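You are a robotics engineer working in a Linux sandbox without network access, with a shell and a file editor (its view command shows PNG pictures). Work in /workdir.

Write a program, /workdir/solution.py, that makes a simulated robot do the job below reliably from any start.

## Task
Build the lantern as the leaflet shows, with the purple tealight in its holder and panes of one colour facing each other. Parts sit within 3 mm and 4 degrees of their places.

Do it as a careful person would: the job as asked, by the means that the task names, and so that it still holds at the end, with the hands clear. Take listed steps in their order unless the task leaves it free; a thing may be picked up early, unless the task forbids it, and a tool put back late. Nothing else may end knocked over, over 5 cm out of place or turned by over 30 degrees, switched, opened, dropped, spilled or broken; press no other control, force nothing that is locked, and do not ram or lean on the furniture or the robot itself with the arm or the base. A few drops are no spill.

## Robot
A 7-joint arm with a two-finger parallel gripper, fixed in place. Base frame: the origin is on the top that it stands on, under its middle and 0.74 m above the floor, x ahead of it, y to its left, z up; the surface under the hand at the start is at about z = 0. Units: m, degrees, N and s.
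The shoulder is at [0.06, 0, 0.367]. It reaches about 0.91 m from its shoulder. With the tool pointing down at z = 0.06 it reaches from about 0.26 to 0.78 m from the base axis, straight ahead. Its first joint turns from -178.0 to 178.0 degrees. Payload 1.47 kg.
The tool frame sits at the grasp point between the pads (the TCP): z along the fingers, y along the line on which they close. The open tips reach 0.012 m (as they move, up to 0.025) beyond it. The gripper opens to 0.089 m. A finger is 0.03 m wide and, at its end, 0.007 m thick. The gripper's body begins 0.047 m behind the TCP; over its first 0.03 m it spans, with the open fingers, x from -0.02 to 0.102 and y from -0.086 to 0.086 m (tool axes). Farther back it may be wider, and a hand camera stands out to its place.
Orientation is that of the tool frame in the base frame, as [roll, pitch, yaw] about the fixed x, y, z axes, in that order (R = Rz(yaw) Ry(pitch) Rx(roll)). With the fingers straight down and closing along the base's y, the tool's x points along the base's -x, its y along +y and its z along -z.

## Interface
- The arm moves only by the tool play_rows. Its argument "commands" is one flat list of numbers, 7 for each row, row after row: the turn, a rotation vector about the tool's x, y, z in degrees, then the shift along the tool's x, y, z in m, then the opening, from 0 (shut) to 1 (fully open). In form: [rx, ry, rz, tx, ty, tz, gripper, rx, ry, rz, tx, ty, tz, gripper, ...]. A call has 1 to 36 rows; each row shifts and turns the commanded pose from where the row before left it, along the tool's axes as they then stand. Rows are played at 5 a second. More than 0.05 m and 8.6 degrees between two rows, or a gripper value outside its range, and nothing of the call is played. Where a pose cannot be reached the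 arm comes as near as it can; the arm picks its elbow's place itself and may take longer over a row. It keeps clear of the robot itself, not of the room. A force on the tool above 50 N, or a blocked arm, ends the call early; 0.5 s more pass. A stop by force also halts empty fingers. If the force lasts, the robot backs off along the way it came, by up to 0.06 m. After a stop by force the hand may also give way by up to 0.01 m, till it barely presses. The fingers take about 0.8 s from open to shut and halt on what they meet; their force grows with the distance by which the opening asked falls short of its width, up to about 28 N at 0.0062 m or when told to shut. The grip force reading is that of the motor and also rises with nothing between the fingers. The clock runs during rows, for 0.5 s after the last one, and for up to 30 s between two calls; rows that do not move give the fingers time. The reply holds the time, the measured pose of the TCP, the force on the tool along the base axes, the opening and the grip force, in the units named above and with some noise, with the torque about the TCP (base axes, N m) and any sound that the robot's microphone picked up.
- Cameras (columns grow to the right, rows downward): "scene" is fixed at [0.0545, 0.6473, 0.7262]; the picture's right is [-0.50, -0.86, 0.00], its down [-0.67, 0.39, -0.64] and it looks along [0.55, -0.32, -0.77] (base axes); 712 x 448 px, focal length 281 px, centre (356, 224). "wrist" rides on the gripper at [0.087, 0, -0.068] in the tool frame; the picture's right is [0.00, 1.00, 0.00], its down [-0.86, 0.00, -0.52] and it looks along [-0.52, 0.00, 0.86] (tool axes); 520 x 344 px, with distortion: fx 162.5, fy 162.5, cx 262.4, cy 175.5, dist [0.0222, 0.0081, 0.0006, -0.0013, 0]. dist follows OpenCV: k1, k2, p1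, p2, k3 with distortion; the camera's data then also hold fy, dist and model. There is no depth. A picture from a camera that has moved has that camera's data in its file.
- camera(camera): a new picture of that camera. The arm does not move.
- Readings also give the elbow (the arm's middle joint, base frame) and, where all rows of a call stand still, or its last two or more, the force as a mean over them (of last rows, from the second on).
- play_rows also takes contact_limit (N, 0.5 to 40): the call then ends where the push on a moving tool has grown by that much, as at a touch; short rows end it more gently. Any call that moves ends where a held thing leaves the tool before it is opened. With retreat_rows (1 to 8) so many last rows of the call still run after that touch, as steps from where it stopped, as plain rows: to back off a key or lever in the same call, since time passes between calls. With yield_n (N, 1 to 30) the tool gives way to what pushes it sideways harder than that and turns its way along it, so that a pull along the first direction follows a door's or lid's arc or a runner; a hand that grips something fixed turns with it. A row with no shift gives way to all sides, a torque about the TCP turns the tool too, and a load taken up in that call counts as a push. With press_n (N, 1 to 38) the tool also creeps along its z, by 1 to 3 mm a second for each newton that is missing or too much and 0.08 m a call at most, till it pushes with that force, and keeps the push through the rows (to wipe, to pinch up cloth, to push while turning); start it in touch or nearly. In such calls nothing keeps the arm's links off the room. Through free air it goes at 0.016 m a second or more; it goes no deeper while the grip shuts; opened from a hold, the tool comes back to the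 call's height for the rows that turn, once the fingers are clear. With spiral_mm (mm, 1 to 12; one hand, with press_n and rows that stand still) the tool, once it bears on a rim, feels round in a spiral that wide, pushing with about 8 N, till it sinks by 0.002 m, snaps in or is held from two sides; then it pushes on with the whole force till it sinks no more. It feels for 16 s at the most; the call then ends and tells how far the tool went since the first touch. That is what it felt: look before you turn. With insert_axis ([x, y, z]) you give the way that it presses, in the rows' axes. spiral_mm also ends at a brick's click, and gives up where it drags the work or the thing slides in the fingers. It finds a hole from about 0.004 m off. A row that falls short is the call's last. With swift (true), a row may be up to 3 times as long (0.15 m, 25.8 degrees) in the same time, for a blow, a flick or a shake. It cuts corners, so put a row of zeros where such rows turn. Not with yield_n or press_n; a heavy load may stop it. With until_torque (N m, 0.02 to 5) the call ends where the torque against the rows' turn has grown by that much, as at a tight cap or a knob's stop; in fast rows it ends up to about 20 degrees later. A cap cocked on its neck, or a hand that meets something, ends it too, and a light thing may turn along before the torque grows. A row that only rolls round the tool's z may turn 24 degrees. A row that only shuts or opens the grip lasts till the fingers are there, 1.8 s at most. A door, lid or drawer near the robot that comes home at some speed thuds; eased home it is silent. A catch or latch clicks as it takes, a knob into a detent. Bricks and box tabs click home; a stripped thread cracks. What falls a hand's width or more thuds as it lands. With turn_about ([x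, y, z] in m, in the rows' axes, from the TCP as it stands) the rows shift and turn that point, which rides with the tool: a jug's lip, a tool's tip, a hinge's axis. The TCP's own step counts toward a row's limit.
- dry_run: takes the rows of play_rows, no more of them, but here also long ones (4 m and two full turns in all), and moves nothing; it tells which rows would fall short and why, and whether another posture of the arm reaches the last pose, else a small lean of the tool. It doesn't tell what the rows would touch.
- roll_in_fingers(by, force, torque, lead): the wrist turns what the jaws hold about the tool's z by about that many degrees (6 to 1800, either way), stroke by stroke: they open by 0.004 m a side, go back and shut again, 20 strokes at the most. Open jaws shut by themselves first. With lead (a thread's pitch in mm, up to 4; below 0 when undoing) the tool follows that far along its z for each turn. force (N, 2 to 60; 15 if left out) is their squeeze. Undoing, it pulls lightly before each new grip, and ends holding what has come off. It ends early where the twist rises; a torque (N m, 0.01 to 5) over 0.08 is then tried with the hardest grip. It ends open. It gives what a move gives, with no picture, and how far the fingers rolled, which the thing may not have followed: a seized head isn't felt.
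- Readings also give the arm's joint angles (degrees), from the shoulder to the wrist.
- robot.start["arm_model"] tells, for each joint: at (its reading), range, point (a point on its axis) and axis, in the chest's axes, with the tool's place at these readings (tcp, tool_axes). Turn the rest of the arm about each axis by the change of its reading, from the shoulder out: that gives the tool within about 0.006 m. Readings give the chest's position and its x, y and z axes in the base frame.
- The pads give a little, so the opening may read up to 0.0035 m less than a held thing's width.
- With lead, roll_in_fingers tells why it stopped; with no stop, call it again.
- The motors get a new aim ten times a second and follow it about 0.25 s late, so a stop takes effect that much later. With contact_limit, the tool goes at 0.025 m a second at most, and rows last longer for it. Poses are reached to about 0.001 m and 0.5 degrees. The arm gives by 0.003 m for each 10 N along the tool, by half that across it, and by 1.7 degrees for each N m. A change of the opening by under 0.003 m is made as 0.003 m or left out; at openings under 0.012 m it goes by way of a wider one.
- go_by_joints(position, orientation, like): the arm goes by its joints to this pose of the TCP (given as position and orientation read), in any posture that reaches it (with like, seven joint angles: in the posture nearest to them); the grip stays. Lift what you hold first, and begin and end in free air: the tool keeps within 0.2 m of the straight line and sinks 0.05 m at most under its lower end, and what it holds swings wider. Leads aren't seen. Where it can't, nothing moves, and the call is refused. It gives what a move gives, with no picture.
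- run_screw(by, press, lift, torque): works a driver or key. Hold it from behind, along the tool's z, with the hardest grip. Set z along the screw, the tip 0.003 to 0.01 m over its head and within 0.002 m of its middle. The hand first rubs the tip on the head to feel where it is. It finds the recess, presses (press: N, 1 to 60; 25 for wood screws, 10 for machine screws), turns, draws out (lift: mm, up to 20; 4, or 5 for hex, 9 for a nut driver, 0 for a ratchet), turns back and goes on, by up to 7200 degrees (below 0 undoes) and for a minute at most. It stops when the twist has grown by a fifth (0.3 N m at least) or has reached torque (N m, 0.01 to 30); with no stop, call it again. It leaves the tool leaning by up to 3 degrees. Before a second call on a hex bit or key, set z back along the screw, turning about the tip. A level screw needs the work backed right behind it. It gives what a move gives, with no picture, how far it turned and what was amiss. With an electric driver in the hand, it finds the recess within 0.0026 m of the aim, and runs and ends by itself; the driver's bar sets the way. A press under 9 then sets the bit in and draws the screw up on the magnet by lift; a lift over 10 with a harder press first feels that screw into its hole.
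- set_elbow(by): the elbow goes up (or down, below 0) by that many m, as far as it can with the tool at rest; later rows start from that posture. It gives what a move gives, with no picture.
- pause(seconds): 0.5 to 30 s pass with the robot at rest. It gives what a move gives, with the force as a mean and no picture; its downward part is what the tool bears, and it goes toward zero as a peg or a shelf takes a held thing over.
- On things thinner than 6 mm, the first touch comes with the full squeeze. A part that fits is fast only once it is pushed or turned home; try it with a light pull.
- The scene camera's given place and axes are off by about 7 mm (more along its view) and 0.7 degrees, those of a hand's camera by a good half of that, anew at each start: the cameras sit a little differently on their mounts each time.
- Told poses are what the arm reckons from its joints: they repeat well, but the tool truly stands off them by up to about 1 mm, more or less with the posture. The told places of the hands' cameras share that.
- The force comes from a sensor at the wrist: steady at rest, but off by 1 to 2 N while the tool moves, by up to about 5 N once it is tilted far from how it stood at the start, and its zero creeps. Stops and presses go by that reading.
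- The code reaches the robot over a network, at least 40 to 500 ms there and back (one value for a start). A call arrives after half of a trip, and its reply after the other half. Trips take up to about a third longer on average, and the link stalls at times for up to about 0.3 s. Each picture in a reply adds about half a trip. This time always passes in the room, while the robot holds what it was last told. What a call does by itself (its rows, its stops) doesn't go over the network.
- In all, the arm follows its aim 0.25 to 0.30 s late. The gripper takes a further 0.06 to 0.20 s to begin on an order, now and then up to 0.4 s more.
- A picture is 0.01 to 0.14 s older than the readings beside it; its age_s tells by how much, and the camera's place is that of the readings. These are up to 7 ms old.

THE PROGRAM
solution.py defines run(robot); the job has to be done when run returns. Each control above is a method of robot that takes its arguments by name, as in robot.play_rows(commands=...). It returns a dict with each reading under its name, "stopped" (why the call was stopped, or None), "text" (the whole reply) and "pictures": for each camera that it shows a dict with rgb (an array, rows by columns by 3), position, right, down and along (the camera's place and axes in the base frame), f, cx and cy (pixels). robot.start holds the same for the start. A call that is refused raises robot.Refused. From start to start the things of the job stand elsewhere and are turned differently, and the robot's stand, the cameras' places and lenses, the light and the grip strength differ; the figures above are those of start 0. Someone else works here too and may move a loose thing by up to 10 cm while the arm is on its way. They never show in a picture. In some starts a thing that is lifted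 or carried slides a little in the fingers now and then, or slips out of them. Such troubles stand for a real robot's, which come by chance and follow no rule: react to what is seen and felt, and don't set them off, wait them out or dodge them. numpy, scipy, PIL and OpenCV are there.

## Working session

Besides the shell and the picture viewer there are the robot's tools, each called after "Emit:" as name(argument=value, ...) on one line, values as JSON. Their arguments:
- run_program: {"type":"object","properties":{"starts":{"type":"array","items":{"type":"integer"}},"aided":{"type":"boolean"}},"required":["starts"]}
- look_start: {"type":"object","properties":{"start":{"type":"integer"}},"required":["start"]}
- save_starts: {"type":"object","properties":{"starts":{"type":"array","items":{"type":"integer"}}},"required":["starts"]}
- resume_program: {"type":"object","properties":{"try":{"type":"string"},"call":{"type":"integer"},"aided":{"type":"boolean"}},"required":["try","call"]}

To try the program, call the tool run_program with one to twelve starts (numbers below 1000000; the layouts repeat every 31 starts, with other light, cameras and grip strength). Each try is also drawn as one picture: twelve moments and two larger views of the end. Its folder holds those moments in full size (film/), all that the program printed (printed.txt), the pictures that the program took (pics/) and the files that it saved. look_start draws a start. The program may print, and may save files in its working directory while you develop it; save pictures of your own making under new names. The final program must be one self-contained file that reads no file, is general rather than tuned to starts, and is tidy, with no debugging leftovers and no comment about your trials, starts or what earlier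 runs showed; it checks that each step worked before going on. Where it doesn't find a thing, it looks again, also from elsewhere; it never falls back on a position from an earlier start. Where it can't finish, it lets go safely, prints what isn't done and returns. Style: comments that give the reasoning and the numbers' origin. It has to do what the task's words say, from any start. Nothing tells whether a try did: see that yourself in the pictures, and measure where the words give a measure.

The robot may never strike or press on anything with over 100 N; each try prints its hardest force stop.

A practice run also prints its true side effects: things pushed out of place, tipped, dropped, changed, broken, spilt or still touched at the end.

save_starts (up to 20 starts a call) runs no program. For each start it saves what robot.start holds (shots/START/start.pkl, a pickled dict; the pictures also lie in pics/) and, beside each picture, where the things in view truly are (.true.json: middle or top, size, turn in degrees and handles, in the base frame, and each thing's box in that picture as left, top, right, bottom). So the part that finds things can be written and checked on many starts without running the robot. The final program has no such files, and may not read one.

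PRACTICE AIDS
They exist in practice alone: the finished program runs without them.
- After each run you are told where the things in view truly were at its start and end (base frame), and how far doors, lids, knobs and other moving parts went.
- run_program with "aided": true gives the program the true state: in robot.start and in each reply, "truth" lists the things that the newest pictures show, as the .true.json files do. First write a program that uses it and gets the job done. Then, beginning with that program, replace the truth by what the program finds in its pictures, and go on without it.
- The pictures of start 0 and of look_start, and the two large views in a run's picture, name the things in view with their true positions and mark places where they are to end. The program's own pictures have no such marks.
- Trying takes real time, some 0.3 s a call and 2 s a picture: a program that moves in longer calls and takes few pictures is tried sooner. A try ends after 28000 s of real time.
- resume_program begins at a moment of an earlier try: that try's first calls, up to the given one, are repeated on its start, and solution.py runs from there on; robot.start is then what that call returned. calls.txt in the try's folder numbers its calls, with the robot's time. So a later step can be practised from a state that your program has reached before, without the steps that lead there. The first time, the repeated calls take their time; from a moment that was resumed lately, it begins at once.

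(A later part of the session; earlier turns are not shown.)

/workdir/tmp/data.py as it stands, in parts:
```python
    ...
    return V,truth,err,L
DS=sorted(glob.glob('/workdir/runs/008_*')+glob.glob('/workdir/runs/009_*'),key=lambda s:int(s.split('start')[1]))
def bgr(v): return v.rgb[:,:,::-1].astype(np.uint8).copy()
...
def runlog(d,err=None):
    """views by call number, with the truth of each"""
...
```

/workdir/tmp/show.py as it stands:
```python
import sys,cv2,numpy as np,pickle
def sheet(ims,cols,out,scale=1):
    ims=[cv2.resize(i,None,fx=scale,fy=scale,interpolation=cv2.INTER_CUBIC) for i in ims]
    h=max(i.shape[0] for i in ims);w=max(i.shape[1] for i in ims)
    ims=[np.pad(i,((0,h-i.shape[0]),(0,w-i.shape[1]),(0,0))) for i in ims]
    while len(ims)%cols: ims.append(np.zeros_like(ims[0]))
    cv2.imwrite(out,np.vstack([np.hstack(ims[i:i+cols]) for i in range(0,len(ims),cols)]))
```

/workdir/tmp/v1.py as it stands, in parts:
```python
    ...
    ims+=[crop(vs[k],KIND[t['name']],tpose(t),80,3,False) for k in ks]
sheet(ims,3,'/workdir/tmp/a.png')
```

```bash
cd /workdir && awk '$1>=277 && $1<=440' runs/018_start12/notes.txt | grep -v "found [hfct]\|found [og]\|plans" | cut -c1-150 | head -40; echo; awk '$1>=100 && $1<=330' runs/018_start3/notes.txt | grep -v "found [hfct]\|found [og]\|plans"| cut -c1-130 | tail -n +10 | head -34
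```

```text
277 measured post 0.88 colour 0.80 <-0 -0 -3 L0/0 y180> 2
277   grooves 0.19 <-0 -0 -3 L0/0 y180>
277   lantern moved [-0.1 -0.4 0.0] -0.04 0.94
277   misfit 3.33 0.59
277 SETBACK the post does not sit in its place
300 found base 0.45/<-1 0 0 L0/0 y-0>
300 found post 0.40/<-1 -0 -2 L0/0 y3> 0.40/<0 -0 -1 L0/1 y-4> 0.33/<-1 -0 -0 L0/0 y154> 0.24/<0 2 -1 L1/0 y-29>
305   lantern moved [0.1 0.2 0.0] 0.00 1.00
311 measured post 0.92 colour 0.78 <-0 -0 0 L0/0 y176> 2
311   grooves 0.21 <-0 -0 0 L0/0 y176>
311   misfit 0.63 4.42
311 pick post tool lean 0.42 in part 0.00 at target 0.01 drop 0.00
316   expect [0.6 0.8 -0.3] 0.82 colour 0.89
320   gripped 16.30 [-0.2 -0.1 -0.2] [0.1 0.1 0.1] [-0.3 0.7 0.6]
325   lantern moved [-2.5 -4.2 0.0] -0.27 0.40
325 SETBACK the lantern is not where it was
334   try 0 0 True height 17.10 [-0.6 0.2 1.0]
343   try 1.50 0 True height 17.00 [-0.6 0.4 1.3]
354   try -1.50 0 True height 16.80 [-0.2 1.0 0.7]
359   try 0 1.50 True height 17.00 [-0.3 0.3 0.6]
362   try 0 -1.50 True height 16.90 [-0.7 0.3 1.3]
373   try 3 0 True height 17.00 [-0.3 0.3 0.5]
381   try -3 0 True height 17.10 [-0.4 0.3 0.8]
385   try 1.50 1.50 True height 16.80 [-0.8 0.4 1.2]
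389   try -1.50 -1.50 True height 17.00 [0.3 0.3 0.0]
400   try 1.50 -1.50 True height 16.80 [-0.5 0.2 0.8]
410   try -1.50 1.50 True height 16.80 [-0.6 0.3 1.0]
413   try 4.50 0 True height 16.80 [-0.5 0.5 1.1]
424   try -4.50 0 True height 17.10 [-0.2 0.3 0.8]
435   try 0 3 True height 17.00 [-0.8 0.5 1.1]
438   try 0 -3 True height 16.60 [-0.1 0.2 0.6]

178 measured tealight 0.98 colour 0.86 <-1 -1 -1 L1/0> 3
178   lantern moved [-0.2 0.9 -0.1] 0.04 0.94
178   misfit 1.20 0.70
188 measured post 0.76 colour 0.78 <-0 -3 1 L1/0 y82> 2
188   grooves 0.31 <-0 -3 1 L1/0 y-98>
188 pick post tool lean 0.97 in part 0.00 at target 0.03 drop 0.00
193   expect [-0.4 2.7 -1.4] 0.72 colour 0.44
195   gripped 16.80 [-0.2 -0.1 -0.0] [0.1 -0.0 -0.1] [-0.3 1.6 0.7]
202   lantern moved [0.0 -0.2 0.0] -0.10 0.76
210   try 0 0 True height 12.63 [-0.2 0.2 -0.2]
217   try 1.50 0 True height 8.11 [0.1 0.3 -0.1]
230   try -1.50 0 True height 5.10 [-0.2 0.0 -0.4]
239 measured post 0.23 colour 0.15 <10 -3 -48 L1/17 y-91> 2
239 SETBACK the post is not where it was seen
258 found base 0.34/<-1 -0 -0 L0/0 y-0>
258 found post 0.18/<4 -2 12 L16/14 y99> 0.15/<1 -3 -0 L12/14 y85> 0.25/<-0 -3 -3 L67/112> 0.11/<2 -5 1 L10/14 y178>
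263   lantern moved [0.2 -0.3 0.0] 0.06 0.73
269 measured post 0.65 colour 0.70 <-0 -1 -1 L65/112> 2
269   grooves 0.08 <-0 -1 1 L65/112>
269 pick post tool lean 16.30 in part 80.00 at target 80.03 drop 0.00
274   expect [-0.3 0.2 -2.4] 0.79 colour 0.80
279   gripped 16.50 [-0.3 0.1 -0.5] [-0.1 -0.1 -0.1] [-0.2 0.6 -0.1]
288   lantern moved [1.5 -2.5 -0.0] 0.10 0.39
288 SETBACK the lantern is not where it was
301   try 0 0 True height -0.47 [-0.7 0.5 0.5]
324 found base 0.34/<-1 -1 -0 L0/0 y-0>
324 found post 0.17/<0 -1 -1 L14/14 y-87> 0.30/<-0 -1 -1 L67/112> 0.14/<2 -5 -7 L8/14 y-44> 0.13/<4 -2 3 L11/14 y103>
329   lantern moved [0.0 -0.2 -0.0] -0.07 0.72
```

```bash
cd /workdir && cat > tmp/pics.py <<'E'
from data import *
# usage: pics.py out-cols run:call,call ...
ims=[]
for a in sys.argv[2:]:
    r,cs=a.split(':');V,e,L=runlog('/workdir/runs/'+r)
    for c in cs.split(','):
        k=min([k for k in V if k>=int(c)] or [max(V)]);im=bgr(V[k]);cv2.putText(im,'%s %d'%(r[-8:],k),(5,20),0,.6,(0,255,255),2);ims.append(im)
sheet(ims,int(sys.argv[1]),'/workdir/tmp/a.png')
E
python tmp/pics.py 3 018_start3:193,202,235 018_start12:316,325 018_start6:146
python - <<'E'
import pickle
for s,a,b in ((3,195,202),(12,320,325)):
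    L=pickle.load(open('/workdir/runs/018_start%d/log.pkl'%s,'rb'))
    for i in range(a,b+1):
        n,kw,r=L[i]
        if 'force' in r: print(s,i,n,r['position'],r['force'],r['wrist_torque'])
E
```

```text
3 195 play_rows [0.633, 0.0843, 0.1374] [-0.3, 1.6, 0.7] [0.09, 0.05, 0.17]
3 196 play_rows [0.6325, 0.0841, 0.1724] [-0.7, 0.7, -3.6] [-0.1, 0.17, 0.19]
3 197 play_rows [0.6329, 0.0838, 0.2258] [-0.1, -0.5, -2.7] [-0.16, -0.03, -0.05]
3 198 go_by_joints [0.5887, 0.0621, 0.231] [-0.3, 0.3, -3.5] [0.0, -0.03, 0.01]
3 199 go_by_joints [0.5399, 0.0416, 0.2316] [-0.2, 0.1, -0.3] [-0.01, -0.03, 0.0]
3 200 go_by_joints [0.486, 0.0249, 0.225] [-0.6, 0.1, -0.3] [0.0, -0.08, 0.0]
3 201 play_rows [0.4865, 0.0252, 0.1761] [-0.3, 0.0, 0.0] [0.0, -0.05, 0.0]
12 320 play_rows [0.4895, -0.0333, 0.1355] [-0.3, 0.7, 0.6] [-0.05, -0.01, 0.09]
12 321 play_rows [0.4889, -0.0335, 0.17] [-0.8, 0.6, -9.2] [-0.42, 0.04, 0.04]
12 322 play_rows [0.4888, -0.0339, 0.2248] [-0.1, 0.2, -10.3] [-0.42, 0.16, -0.04]
12 323 go_by_joints [0.4895, -0.0319, 0.2247] [-0.3, 0.6, -10.3] [-0.37, 0.18, -0.01]
12 324 play_rows [0.4897, -0.0325, 0.177] [-0.7, 0.1, 0.2] [-0.02, -0.07, -0.03]
```

View /workdir/tmp/a.png

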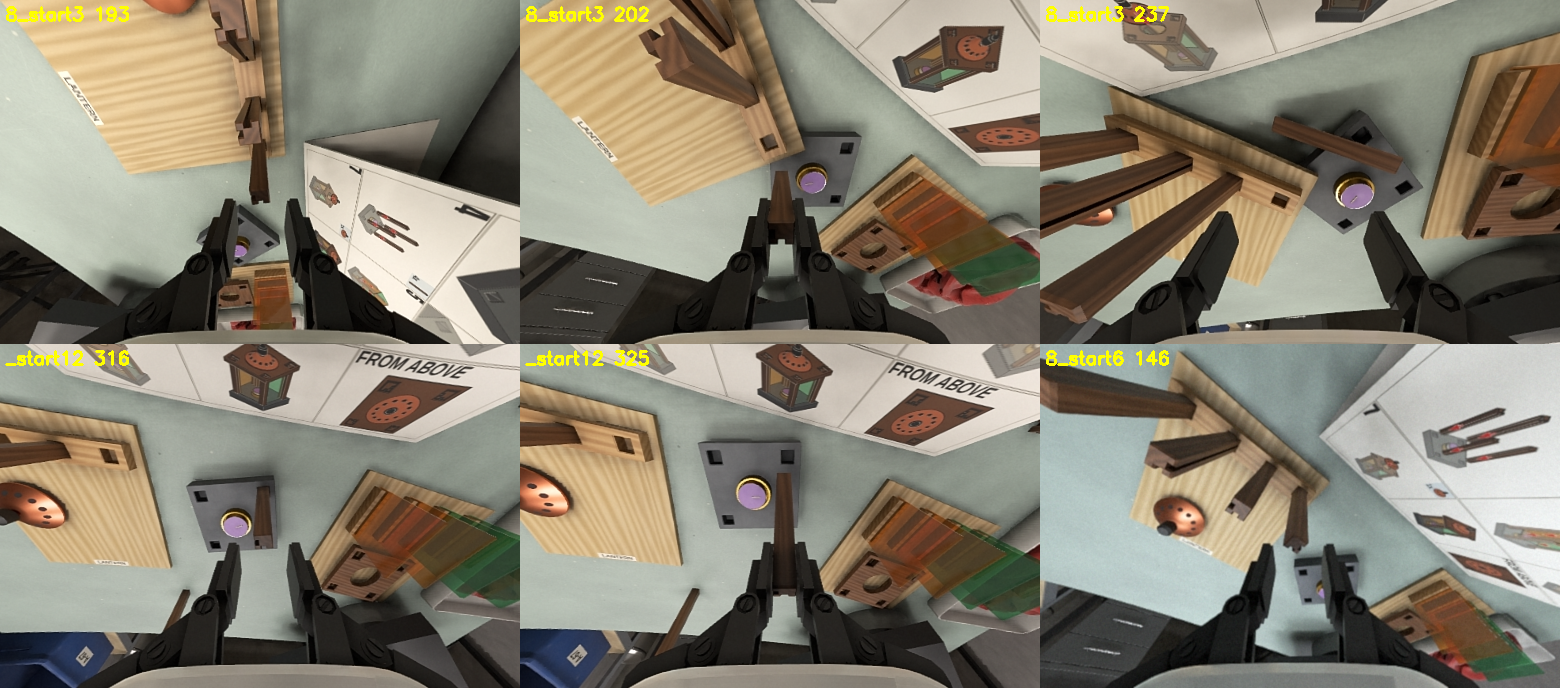

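```bash
cd /workdir && for s in 1 5 6; do echo "== $s"; grep -h "measured .* pane\|SETBACK\|misfit\|found .* pane" runs/018_start$s/notes.txt | awk '/measured .* pane/{p=1} p' | sed 's/ pane//; s/measured/m/; s/colour/c/' | grep -v "found green" | cut -c1-100 | head -19; done; echo; grep -h "measured holder" -A2 runs/018_start*/notes.txt | grep -B2 misfit | grep -v "lantern\|--" | paste - - | cut -c1-110; grep -h "measured tealight" runs/018_start3/notes.txt; sed -n 1,16p runs/018_start3/notes.txt | cut -c1-140
```

```text
== 1
432 m orange 0.77 c 0.44 <-0 -1 -1 L2/2 y-1> 2
475 m orange 0.61 c 0.30 <-0 -1 -2 L1/0 y-1> 2
475   misfit 2.11 0.73
508 m orange 0.74 c 0.49 <-1 -1 -1 L2/2 y-1> 2
551 m orange 0.77 c 0.19 <-0 -2 -4 L1/0 y0> 2
551   misfit 4.62 1.20
551 SETBACK the orange does not sit in its place
574 found orange 0.05/<-2 1 4 L5/0 y-10>
586 m orange 0.55 c 0.29 <-3 2 12 L9/0 y-1> 2
586   misfit 16.33 9.15
590 SETBACK the orange has been moved
614 found orange
614 SETBACK a orange was not found
632 found orange 0.07/<5 -1 -1 L1/0 y1>
646 m orange 0.49 c 0.28 <4 -2 -0 L2/0 y-5> 2
646   misfit 2.56 5.84
686 m orange 0.63 c 0.33 <-3 -1 -4 L2/0 y-0> 2
686   misfit 4.68 2.43
686 SETBACK the orange does not sit in its place
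== 5
355 m orange 0.76 c 0.42 <1 1 -5 L2/2 y2> 2
389 m orange 0.64 c 0.47 <3 -2 -1 L1/0 y-1> 2
389   misfit 3.80 0.72
389 SETBACK the orange does not sit in its place
410 found orange 0.23/<1 -0 -1 L2/2 y0> 0.05/<-9 7 -0 L0/0 y-5>
420 m orange 0.41 c 0.38 <-8 3 -1 L1/0 y1> 2
420 SETBACK the orange is not where it was seen
443 found orange 0.18/<1 -1 -2 L3/2 y-0> 0.07/<-10 -14 -23 L63/2>
453 m orange 0.79 c 0.48 <1 1 -1 L1/2 y2> 2
590 SETBACK the orange does not go in
664 found orange 0.17/<1 -0 -2 L1/1 y-1> 0.05/<42 8 10 L9/1 y21>
674 m orange 0.79 c 0.49 <1 1 -1 L1/1 y1> 2
690 SETBACK it found no way there; nothing moved
737 found orange 0.24/<1 0 -1 L1/1 y-0> 0.06/<-8 8 -1 L1/0 y-5>
747 m orange 0.76 c 0.48 <1 1 -1 L1/1 y1> 2
775 m orange 0.69 c 0.44 <-0 -1 1 L2/0 y-0> 2
775   misfit 2.48 1.95
842 m orange 0.61 c 0.42 <-8 3 2 L2/0 y-0> 2
842   misfit 8.92 1.99
== 6
531 m orange 0.69 c 0.34 <-0 0 -1 L2/2 y-1> 2
569 m orange 0.69 c 0.49 <-1 1 -0 L1/0 y-1> 2
569   misfit 1.20 1.12
575 m orange 0.77 c 0.46 <-1 0 -1 L2/2 y1> 2
615 m orange 0.57 c 0.39 <-1 -1 4 L3/0 y1> 2
615   misfit 4.73 2.62
615 SETBACK the orange does not sit in its place
634 found orange
634 SETBACK a orange was not found
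655 found orange 0.04/<-11 1 3 L7/0 y-4>
665 m orange 0.39 c 0.36 <-15 4 -11 L2/0 y0> 2
665 SETBACK the orange is not where it was seen
688 found orange 0.06/<-5 5 -0 L6/0 y-3>
699 m orange 0.48 c 0.42 <-6 -1 4 L2/0 y1> 2
699   misfit 6.34 2.43
752 m orange 0.71 c 0.47 <-1 -1 2 L2/0 y0> 2
752   misfit 3.22 1.73
752 SETBACK the orange does not sit in its place
771 found orange

79 measured holder 0.90 colour 0.83 <-0 1 1 L4/0> 3	79   misfit 0.68 3.73
83 measured holder 0.77 colour 0.71 <-0 1 1 L3/0> 3	83   misfit 1.01 3.42
74 measured holder 0.93 colour 0.84 <-0 0 1 L3/0> 3	74   misfit 1.29 3.07
71 measured holder 0.89 colour 0.83 <1 -0 1 L4/0> 3	71   misfit 0.95 3.96
82 measured holder 0.96 colour 0.85 <0 1 0 L2/0> 3	82   misfit 0.97 2.02
85 measured holder 0.93 colour 0.86 <-0 0 0 L2/0> 3	85   misfit 0.78 2.15
78 measured tealight 0.99 colour 0.82 <0 -1 -1 L1/0> 3
130 measured tealight 0.95 colour 0.84 <-1 -1 -0 L1/0> 3
178 measured tealight 0.98 colour 0.86 <-1 -1 -1 L1/0> 3
22 found base 0.29/<-2 1 -0 L0/0 y-1>
22 calibrated [1.4 0.5 1.4] [-0.2 0.3 -0.1] 0.98 <-0 -1 -0 L0/0 y-0>
22 found holder 0.26/<-0 -0 0 L15/17>
22 found tealight 0.64/<0 -1 -1 L2/0>
22 found cap 0.17/<-1 -1 0 L2/0>
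22 found top frame 0.20/<-0 -1 -0 L1/0 y0>
22 found orange pane 0.21/<0 -0 -1 L2/2 y-0> 0.16/<-1 -0 -1 L2/2 y0>
22 found green pane 0.25/<0 -1 -1 L2/2 y-0> 0.22/<-0 -1 -1 L2/2 y-0>
22 found post 0.33/<-1 -1 -1 L0/0 y-2> 0.23/<-0 -1 -0 L0/0 y85> 0.19/<-1 -1 -0 L1/0 y63> 0.18/<0 -0 -1 L1/0 y145>
31 calibrated [1.6 -1.4 1.3] [-0.4 0.2 0.0] 0.95 <-0 -0 -0 L0/0 y-0>
37 measured holder 0.81 colour 0.68 <0 -0 1 L18/17> 3
37   plans 1484 2.58
37 pick holder tool lean 17.63 in part 0.00 at target 0.02 drop 0.00
41   expect [-0.1 -0.3 -0.7] 0.92 colour 0.69
44   gripped 45.50 [-0.1 -0.3 0.6] [0.1 -0.2 -0.1] [0.0 -0.4 0.1]
52   lantern moved [-0.2 -0.5 0.1] -0.02 0.90
```

```bash
cd /workdir && for s in 0 1 3 5 6 12; do awk '/pick holder/{p=1;printf "%s/%s ",$6,$9} p&&/try/{print $0; p=0}' runs/018_start$s/notes.txt | cut -c1-70; done; python - <<'E'
import pickle,numpy as np
L=pickle.load(open('/workdir/runs/018_start3/log.pkl','rb'))
print([(i,t['centre'],t['tilt']) for i,(n,kw,r) in enumerate(L[:135]) if n=='camera' for t in r.get('truth',[]) if 'tealight' in t['name'] and i>75][:7])
L=pickle.load(open('/workdir/runs/018_start5/log.pkl','rb'))
for i,(n,kw,r) in enumerate(L):
    if isinstance(r,str) and i<1445 or (isinstance(r,dict) and r.get('stopped') and 'limit at' in r['stopped']):
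        for k in (i-1,i):
            n,kw,r=L[k]
            if isinstance(r,str): print(k,n,np.round(kw['position'],3),np.round(kw['orientation']),np.round(kw['like']),r)
            else: print(k,n,r.get('position'),r.get('orientation'),r.get('joint angles'),r.get('finger_gap'),r.get('force'))
E
grep -n "pick\|SETB\|pinch" runs/018_start5/notes.txt | tail -n 22 | cut -c1-120
```

```text
15.30/30.00 62   try 0 0 True height 1.57 [-0.3 0.2 0.3]
0.00/0.00 68   try 0 0 True height 2.89 [-0.4 -0.2 -0.3]
17.63/0.00 56   try 0 0 True height 0.89 [-0.2 0.4 0.3]
10.00/10.00 64   try 0 0 True height -0.14 [0.2 -0.2 0.0]
4.86/20.00 70   try 0 0 True height 1.05 [-1.1 0.4 1.1]
0.00/0.00 59   try 0 0 True height 0.20 [0.3 0.2 0.1]
[(76, [0.566, 0.216, 0.017], 0), (78, [0.566, 0.216, 0.017], 0), (82, [0.566, 0.216, 0.017], 0), (99, [0.615, 0.151, 0.017], 0), (101, [0.615, 0.151, 0.017], 0), (101, [0.622, -0.156, 0.751], 0), (103, [0.615, 0.151, 0.017], 0)]
689 go_by_joints [0.2569, -0.1588, 0.2632] [179.2, 2.4, -103.4] [-39.5, -39.9, -0.8, 161.5, 1.4, 60.2, 62.5] 0.0029 [0.4, 0.1, -0.5]
690 go_by_joints [ 0.256 -0.123  0.267] [178.   5. -65.] [-33. -42.  -0. 161.   1.  66.  32.] it found no way there; nothing moved
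1133 go_by_joints [0.3674, 0.3516, 0.2598] [89.9, -0.1, 44.8] [89.2, 43.5, -13.6, 100.2, -56.9, 103.6, 54.1] 0.0029 [0.0, 0.1, -0.2]
1134 play_rows [0.3685, 0.3524, 0.0524] [91.8, 1.1, 45.9] [85.0, 73.0, -10.1, 82.4, -52.6, 95.5, 63.4] 0.0029 [-1.5, -0.4, 2.9]
1267 go_by_joints [0.3673, 0.3516, 0.2601] [90.1, -0.1, 44.6] [89.4, 43.5, -13.8, 100.1, -56.6, 103.6, 54.1] 0.0029 [-0.3, 0.1, -0.2]
1268 play_rows [0.3713, 0.3521, 0.0503] [94.3, 1.7, 46.0] [84.3, 71.3, -9.8, 84.1, -52.5, 93.2, 63.0] 0.0029 [0.9, -1.6, 2.4]
259:967 SETBACK the orange pane does not go in
274:1005 pinch [-2.9 -1.0] 0 6.95
280:1024 pinch [-2.0 -1.7] 0 6.98
281:1040 pinch [-2.0 -1.7] 1 3.20
299:1066 pick green pane tool lean 53.03 in part 50.00 at target 40.00 drop 0.00
312:1107 pick green pane tool lean 3.38 in part 0.00 at target 90.00 drop 0.07
315:1134 SETBACK the arm stopped on its way (stopped in row 13: the force on the tool passed its limit at 64 N (the read
330:1185 pinch [-1.9 -1.1] 0 6.94
336:1207 pinch [-1.6 -1.4] 0 6.96
351:1243 pick green pane tool lean 4.13 in part 0.00 at target 90.00 drop 0.07
354:1268 SETBACK the arm stopped on its way (stopped in row 13: the force on the tool passed its limit at 85 N (the read
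369:1320 pinch [-1.2 -1.5] 1 3.20
375:1335 pinch [-1.7 -1.7] 0 6.95
376:1345 pinch [-1.7 -1.7] 1 3.20
390:1365 SETBACK there is no way to bring the orange pane to its place
404:1392 pinch [-2.3 -1.7] 0 6.96
405:1401 pinch [-2.3 -1.7] 1 3.20
411:1422 pinch [-1.7 -1.4] 0 6.94
419:1449 pick orange pane tool lean 14.66 in part 70.00 at target 69.98 drop 0.05
422:1459 SETBACK the jaws did not close on the orange pane as they should
423:1463 SETBACK it found no way there; nothing moved
424:1464 SETBACK it found no way there; nothing moved
```

```bash
cd /workdir && wc -l src/*.py && cat mk.sh && cat src/10_geometry.py src/20_arm.py
```

```text
  145 src/10_geometry.py
  188 src/20_arm.py
  193 src/30_view.py
  289 src/40_parts.py
  191 src/50_find.py
  206 src/60_cell.py
  134 src/65_lookout.py
  103 src/70_plan.py
  260 src/80_job.py
 1709 total
#!/bin/sh
cd /workdir && cat src/*.py tmp/rec.py "$@" tmp/aid.py > solution.py && python -c "import solution"
import copy
import itertools
from collections import namedtuple
from operator import itemgetter

import cv2
import numpy as np
from scipy import ndimage
from scipy.spatial.transform import Rotation

MM = 0.001
by_cost = itemgetter(0)     # options are tuples that begin with their cost


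class Trouble(Exception):
    """A step did not work; the message says what was seen or felt."""


# --------------------------------------------------------------------------
# Poses (4 x 4 matrices, metres and degrees) and boxes
# --------------------------------------------------------------------------

def shift(x=0.0, y=0.0, z=0.0):
    T = np.eye(4)
    T[:3, 3] = x, y, z
    return T


def turn(x=0.0, y=0.0, z=0.0):
    """The turn given by a rotation vector in degrees."""
    T = np.eye(4)
    T[:3, :3] = cv2.Rodrigues(np.radians(np.array([x, y, z], float)))[0]
    return T


def nudge(v):
    """A shift v[:3] and a turn v[3:] as one pose."""
    return shift(*v[:3]) @ turn(*v[3:6])


def inverse(T):
    return np.linalg.inv(T)


def apply(T, points):
    return np.asarray(points) @ T[:3, :3].T + T[:3, 3]


def rotvec(T):
    return Rotation.from_matrix(T[:3, :3]).as_rotvec(degrees=True)


def wrap(angle, period=360.0):
    return (angle + period / 2) % period - period / 2


def unit(angle):
    return np.array([np.cos(np.radians(angle)), np.sin(np.radians(angle)), 0.0])


def bearing(v):
    return np.degrees(np.arctan2(v[1], v[0]))


def lean(T):
    """The angle between a pose's z axis and the vertical."""
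    return np.degrees(np.arccos(np.clip(T[2, 2], -1, 1)))


def distance(A, B):
    return np.linalg.norm(A[:3, 3] - B[:3, 3])


def between(A, B, share):
    """The pose that lies this share of the way from A to B."""
    step = shift(*(share * (B - A)[:3, 3]))
    return step @ A @ turn(*(share * rotvec(inverse(A) @ B)))


def steps(A, B, step):
    """Poses from A to B, at most `step` and 6 degrees apart; the last one is B."""
    angle = np.linalg.norm(rotvec(inverse(A) @ B))
    count = int(max(distance(A, B) / step, angle / 6)) + 1
    return [between(A, B, (i + 1) / count) for i in range(count)]


def lattice(x, y, z):
    return np.stack(np.meshgrid(x, y, z, indexing="ij"), -1).reshape(-1, 3)


def hand_down(heading, pitch=0.0):
    """Fingers down with the camera toward `heading`; pitch swings them toward the camera."""
    return turn(z=heading) @ turn(x=180) @ turn(y=pitch)


def box(x, y, z):
    """A box from its spans, as the matrix that maps the cube [-1, 1] onto it."""
    spans = np.array([x, y, z], float)
    return shift(*spans.mean(1)) @ np.diag([*np.ptp(spans, axis=1) / 2, 1.0])


def disc(radius, z):
    """Four boxes that together make the octagon round a disc."""
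    side = radius * np.tan(np.pi / 8)
    return [turn(z=a) @ box((-radius, radius), (-side, side), z) for a in (0, 45, 90, 135)]


def clearance(boxes_a, boxes_b):
    """The least gap between two sets of boxes (separating axes; below 0 they overlap)."""
    A, B = np.asarray(boxes_a).reshape(-1, 4, 4), np.asarray(boxes_b).reshape(-1, 4, 4)
    apart = B[None, :, :3, 3] - A[:, None, :3, 3]
    reach = np.abs(A[:, None, :3, :3]).sum(3) + np.abs(B[None, :, :3, :3]).sum(3)
    i, j = np.nonzero((np.abs(apart) - reach).max(2) < 0.03)
    if len(i) == 0:
        return 0.03
    a, b = A[i, :3, :3].transpose(0, 2, 1), B[j, :3, :3].transpose(0, 2, 1)
    axes = np.concatenate([a, b, np.cross(a[:, :, None], b[:, None]).reshape(-1, 9, 3)], 1)
    axes = axes / (np.linalg.norm(axes, axis=2, keepdims=True) + 1e-15)
    width = np.abs(axes @ np.concatenate([a, b], 1).transpose(0, 2, 1)).sum(2)
    gaps = np.abs(axes @ apart[i, j][:, :, None])[..., 0] - width
    return min(0.03, np.where(width > 1e-6, gaps, -1).max(1).min())


def corners(boxes):
    return np.vstack([apply(b, lattice((-1, 1), (-1, 1), (-1, 1))) for b in boxes])


def outside(points, boxes):
    """How far each point is outside the nearest of the boxes (below 0 inside)."""
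    return np.min([((np.abs(apply(inverse(b), points)) - 1) * np.linalg.norm(b[:3, :3], axis=0)).max(1)
                   for b in boxes], 0)


def hidden(eye, points, boxes):
    """Which of the points lie behind one of the boxes, seen from `eye`."""
    if len(boxes) == 0:
        return np.zeros(len(points), bool)
    M = np.linalg.inv(np.asarray(boxes))
    start = (M[:, :3, :3] @ eye + M[:, :3, 3])[:, None]
    ray = (points - eye) @ M[:, :3, :3].transpose(0, 2, 1) + 1e-12
    t0, t1 = (-1 - start) / ray, (1 - start) / ray
    enter, leave = np.minimum(t0, t1).max(2), np.maximum(t0, t1).min(2)
    return ((enter < leave) & (enter > 0) & (enter < 0.985)).any(0)


# --------------------------------------------------------------------------
# The robot
# --------------------------------------------------------------------------

FULL_GAP, FINGER_WIDTH = 0.089, 0.03

# The plate that carries the arm and the scene camera's pole, measured in the scene pictures.
PEDESTAL = [box((-0.145, 0.14), (-0.142, 0.22), (0.062, 0.102)),
            box((-0.01, 0.13), (-0.07, 0.07), (0.1, 0.45)),
            box((-0.15, -0.07), (0.12, 0.2), (0.1, 0.9))]


def fingertip(gap):
    """How far the tips reach beyond the TCP: they swing on 55 mm links, from 12 to 25 mm."""
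    sideways = 0.0355 - (FULL_GAP - gap) / 2
    return np.sqrt(0.055 ** 2 - sideways ** 2) - 0.030


def hand_boxes(gap):
    """The hand's outline in the tool frame, from its data sheet and from side views of it."""
    tip, inner = fingertip(gap), gap / 2
    knuckle = 0.088 - 0.4 * (FULL_GAP - gap)
    finger = [box((-0.0155, 0.0155), (inner, inner + 0.007), (tip - 0.015, tip)),
              box((-0.017, 0.017), (inner, inner + 0.015), (tip - 0.05, tip - 0.015)),
              box((-0.018, 0.018), (inner, knuckle), (-0.095, tip - 0.046))]
    return np.array(finger + [turn(z=180) @ b for b in finger] + [
        box((-0.024, 0.024), (-0.053, 0.053), (-0.08, -0.047)),      # body, front
        box((-0.034, 0.034), (-0.053, 0.053), (-0.13, -0.08)),       # body, back
        box((-0.04, 0.04), (-0.055, 0.055), (-0.3, -0.13)),          # flange and wrist
        box((-0.056, -0.03), (-0.017, 0.017), (-0.135, -0.078)),     # block behind the body
        box((0.03, 0.108), (-0.025, 0.025), (-0.135, -0.052))])      # camera and its strut


class Kinematics:
    """Joint angles for a tool pose, so that a move is known to be possible before it starts."""

    def __init__(self, start):
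        model = start["arm_model"]
        self.at = np.array(model["at"])
        self.points = np.array(model["point"]) + start["chest position"]
        self.axes = np.array(model["axis"])
        self.limits = np.array(model["range"])
        self.tool = shift(*(np.array(model["tcp"]) + start["chest position"]))
        self.tool[:3, :3] = Rotation.from_matrix(np.transpose(model["tool_axes"])).as_matrix()
        self.shoulder = self.points[0]
        self.limits += 6.0, -6.0
        # The elbow is straight at 23 degrees, where the arm follows its rows badly; it has to
        # fold almost to its stop for things beside the pedestal.
        self.limits[3] = 44.0, self.limits[3, 1] + 4.0
        self.limits[1, 0] = -50.0       # farther back, the elbow nears the pole behind the arm

    def azimuth(self, point):
        return bearing(np.asarray(point) - self.shoulder)

    def forward(self, joints):
        """The tool's pose, a point on each joint's axis, and these axes."""
        turns = Rotation.from_rotvec(self.axes * np.radians(joints - self.at)[:, None]).as_matrix()
        R, p, points, axes = np.eye(3), np.zeros(3), [], []
        for point, axis, step in zip(self.points, self.axes, turns):
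            points.append(R @ point + p)
            axes.append(R @ axis)
            R = R @ step
            p = points[-1] - R @ point
        T = shift(*p)
        T[:3, :3] = R
        return T @ self.tool, np.array(points), np.array(axes)

    def forearm(self, joints):
        """A box round the forearm and the wrist's motor, which lie along the fifth joint's axis."""
        _, points, axes = self.forward(joints)
        T = shift(*points[5])
        T[:3, :3] = np.column_stack([axes[5], np.cross(axes[4], axes[5]), axes[4]])
        return T @ box((-0.06, 0.06), (-0.045, 0.045), (-0.25, 0.045))

    def solve(self, T, seed=None):
        """Joint angles with the elbow up that keep clear of their limits, or None."""
        if seed is None:
            azimuth = self.azimuth(T[:3, 3] - 0.25 * T[:3, 2])
            seed = [azimuth, 10, 0, 115, 0, 55, wrap(azimuth - bearing(T[:3, 1]) - 90)]
        joints = np.array(seed, float)
        upright = np.array([0, 0, 1, 0, 1, 0, 0])     # joints 3 and 5 swing the elbow sideways
        for n in range(40):
            now, points, axes = self.forward(joints)
            twist = cv2.Rodrigues(T[:3, :3] @ now[:3, :3].T)[0][:, 0]
            error = np.r_[T[:3, 3] - now[:3, 3], 0.3 * twist]
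            if np.linalg.norm(error) < 3e-4:
                break
            J = np.vstack([np.cross(axes, now[:3, 3] - points).T, 0.3 * axes.T])
            pseudo = J.T @ np.linalg.inv(J @ J.T + 1e-4 * np.eye(6))
            wish = -0.5 * upright * np.radians(joints) * (n < 8)
            step = np.degrees(pseudo @ (error - J @ wish) + wish)
            joints += step * min(1.0, 25 / (np.abs(step).max() + 1e-9))
        else:
            return None
        joints[6] = wrap(joints[6])
        inside = (joints > self.limits[:, 0]).all() and (joints < self.limits[:, 1]).all()
        return joints if inside and abs(joints[2]) < 70 and abs(joints[4]) < 100 else None


class Arm:
    """Moves to absolute poses, by way of the robot's relative rows."""

    def __init__(self, robot):
        self.robot = robot
        self.kinematics = Kinematics(robot.start)
        self.reading = robot.start
        self.aim = self.pose
        self.opening = 1.0

    @property
    def pose(self):
        T = shift(*self.reading["position"])
        T[:3, :3] = Rotation.from_euler("xyz", self.reading["orientation"], degrees=True).as_matrix()
        return T

    @property
    def gap(self):
        return self.reading["finger_gap"]

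    @property
    def joints(self):
        return np.array(self.reading["joint angles"])

    def follow(self, poses, **options):
        """Plays one row for each pose. Returns why the robot stopped, or None."""
        rows = []
        for before, after in zip([self.aim] + poses, poses):
            step = inverse(before) @ after
            rows.append([*rotvec(step), *step[:3, 3], self.opening])
        for first in range(0, len(rows), 36):
            commands = [float(v) for row in rows[first:first + 36] for v in row]
            self.reading = self.robot.play_rows(commands=commands, **options)
            self.aim = poses[min(first + 36, len(rows)) - 1]
            stopped = self.reading["stopped"]
            if not stopped and "out of reach" in self.reading["text"]:
                stopped = "out of reach"
            if stopped:
                self.aim = self.pose
                return stopped
        return None

    def line(self, T, step=0.02, **options):
        return self.follow(steps(self.aim, T, step), **options)

    def swing(self, T, first, last, hop_size):
        """Goes to T along the straight line between two sets of joint angles.

        It goes in hops so short that the robot has no other way than the one that was checked.
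        Rows may have left the arm in another posture; then it takes the first one in place.
        """
        hops = int(np.max(np.abs(last - first) / (1, 1, 1, 1, 1, 1, 2.7)) / hop_size) + 1
        for hop in range(int(np.abs(first - self.joints).max() < 20), hops + 1):
            like = first + (last - first) * hop / hops
            goal = T if hop == hops else self.kinematics.forward(like)[0]
            angles = Rotation.from_matrix(goal[:3, :3]).as_euler("xyz", degrees=True)
            self.reading = self.robot.go_by_joints(
                position=goal[:3, 3].tolist(), orientation=angles.tolist(), like=like.tolist())
            self.aim = self.pose if self.reading["stopped"] else goal
            if self.reading["stopped"]:
                return self.reading["stopped"]
        return None

    def stand_up(self):
        """Leaves the start posture, which may have the wrist at its stop and the elbow aside."""
        self.line(shift(z=0.35 - self.aim[2, 3]) @ self.aim)
        self.line(self.aim @ turn(z=-self.joints[6] / 2))
        if abs(self.joints[2]) > 15:
            self.reading = self.robot.set_elbow(by=0.3)
            self.aim = self.pose

    def settle(self, T, point=(0, 0, 0), tolerance=0.35 * MM):
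        """Nudges the tool until the readings put `point` of its frame over its place at T.

        The joints stick and then jump by about 0.5 mm, so only half of the error is taken out
        at a time.
        """
        for _ in range(8):
            error = apply(self.pose, point) - apply(T, point)
            if np.linalg.norm(error[:2]) < tolerance and abs(error[2]) < 2 * tolerance:
                break
            self.aim = between(T, self.pose, 0.5)
            self.line(T, step=0.004)

    def grip(self, gap):
        self.opening = float(np.clip(gap / FULL_GAP, 0, 1))
        return self.follow([self.aim] * 2)
```

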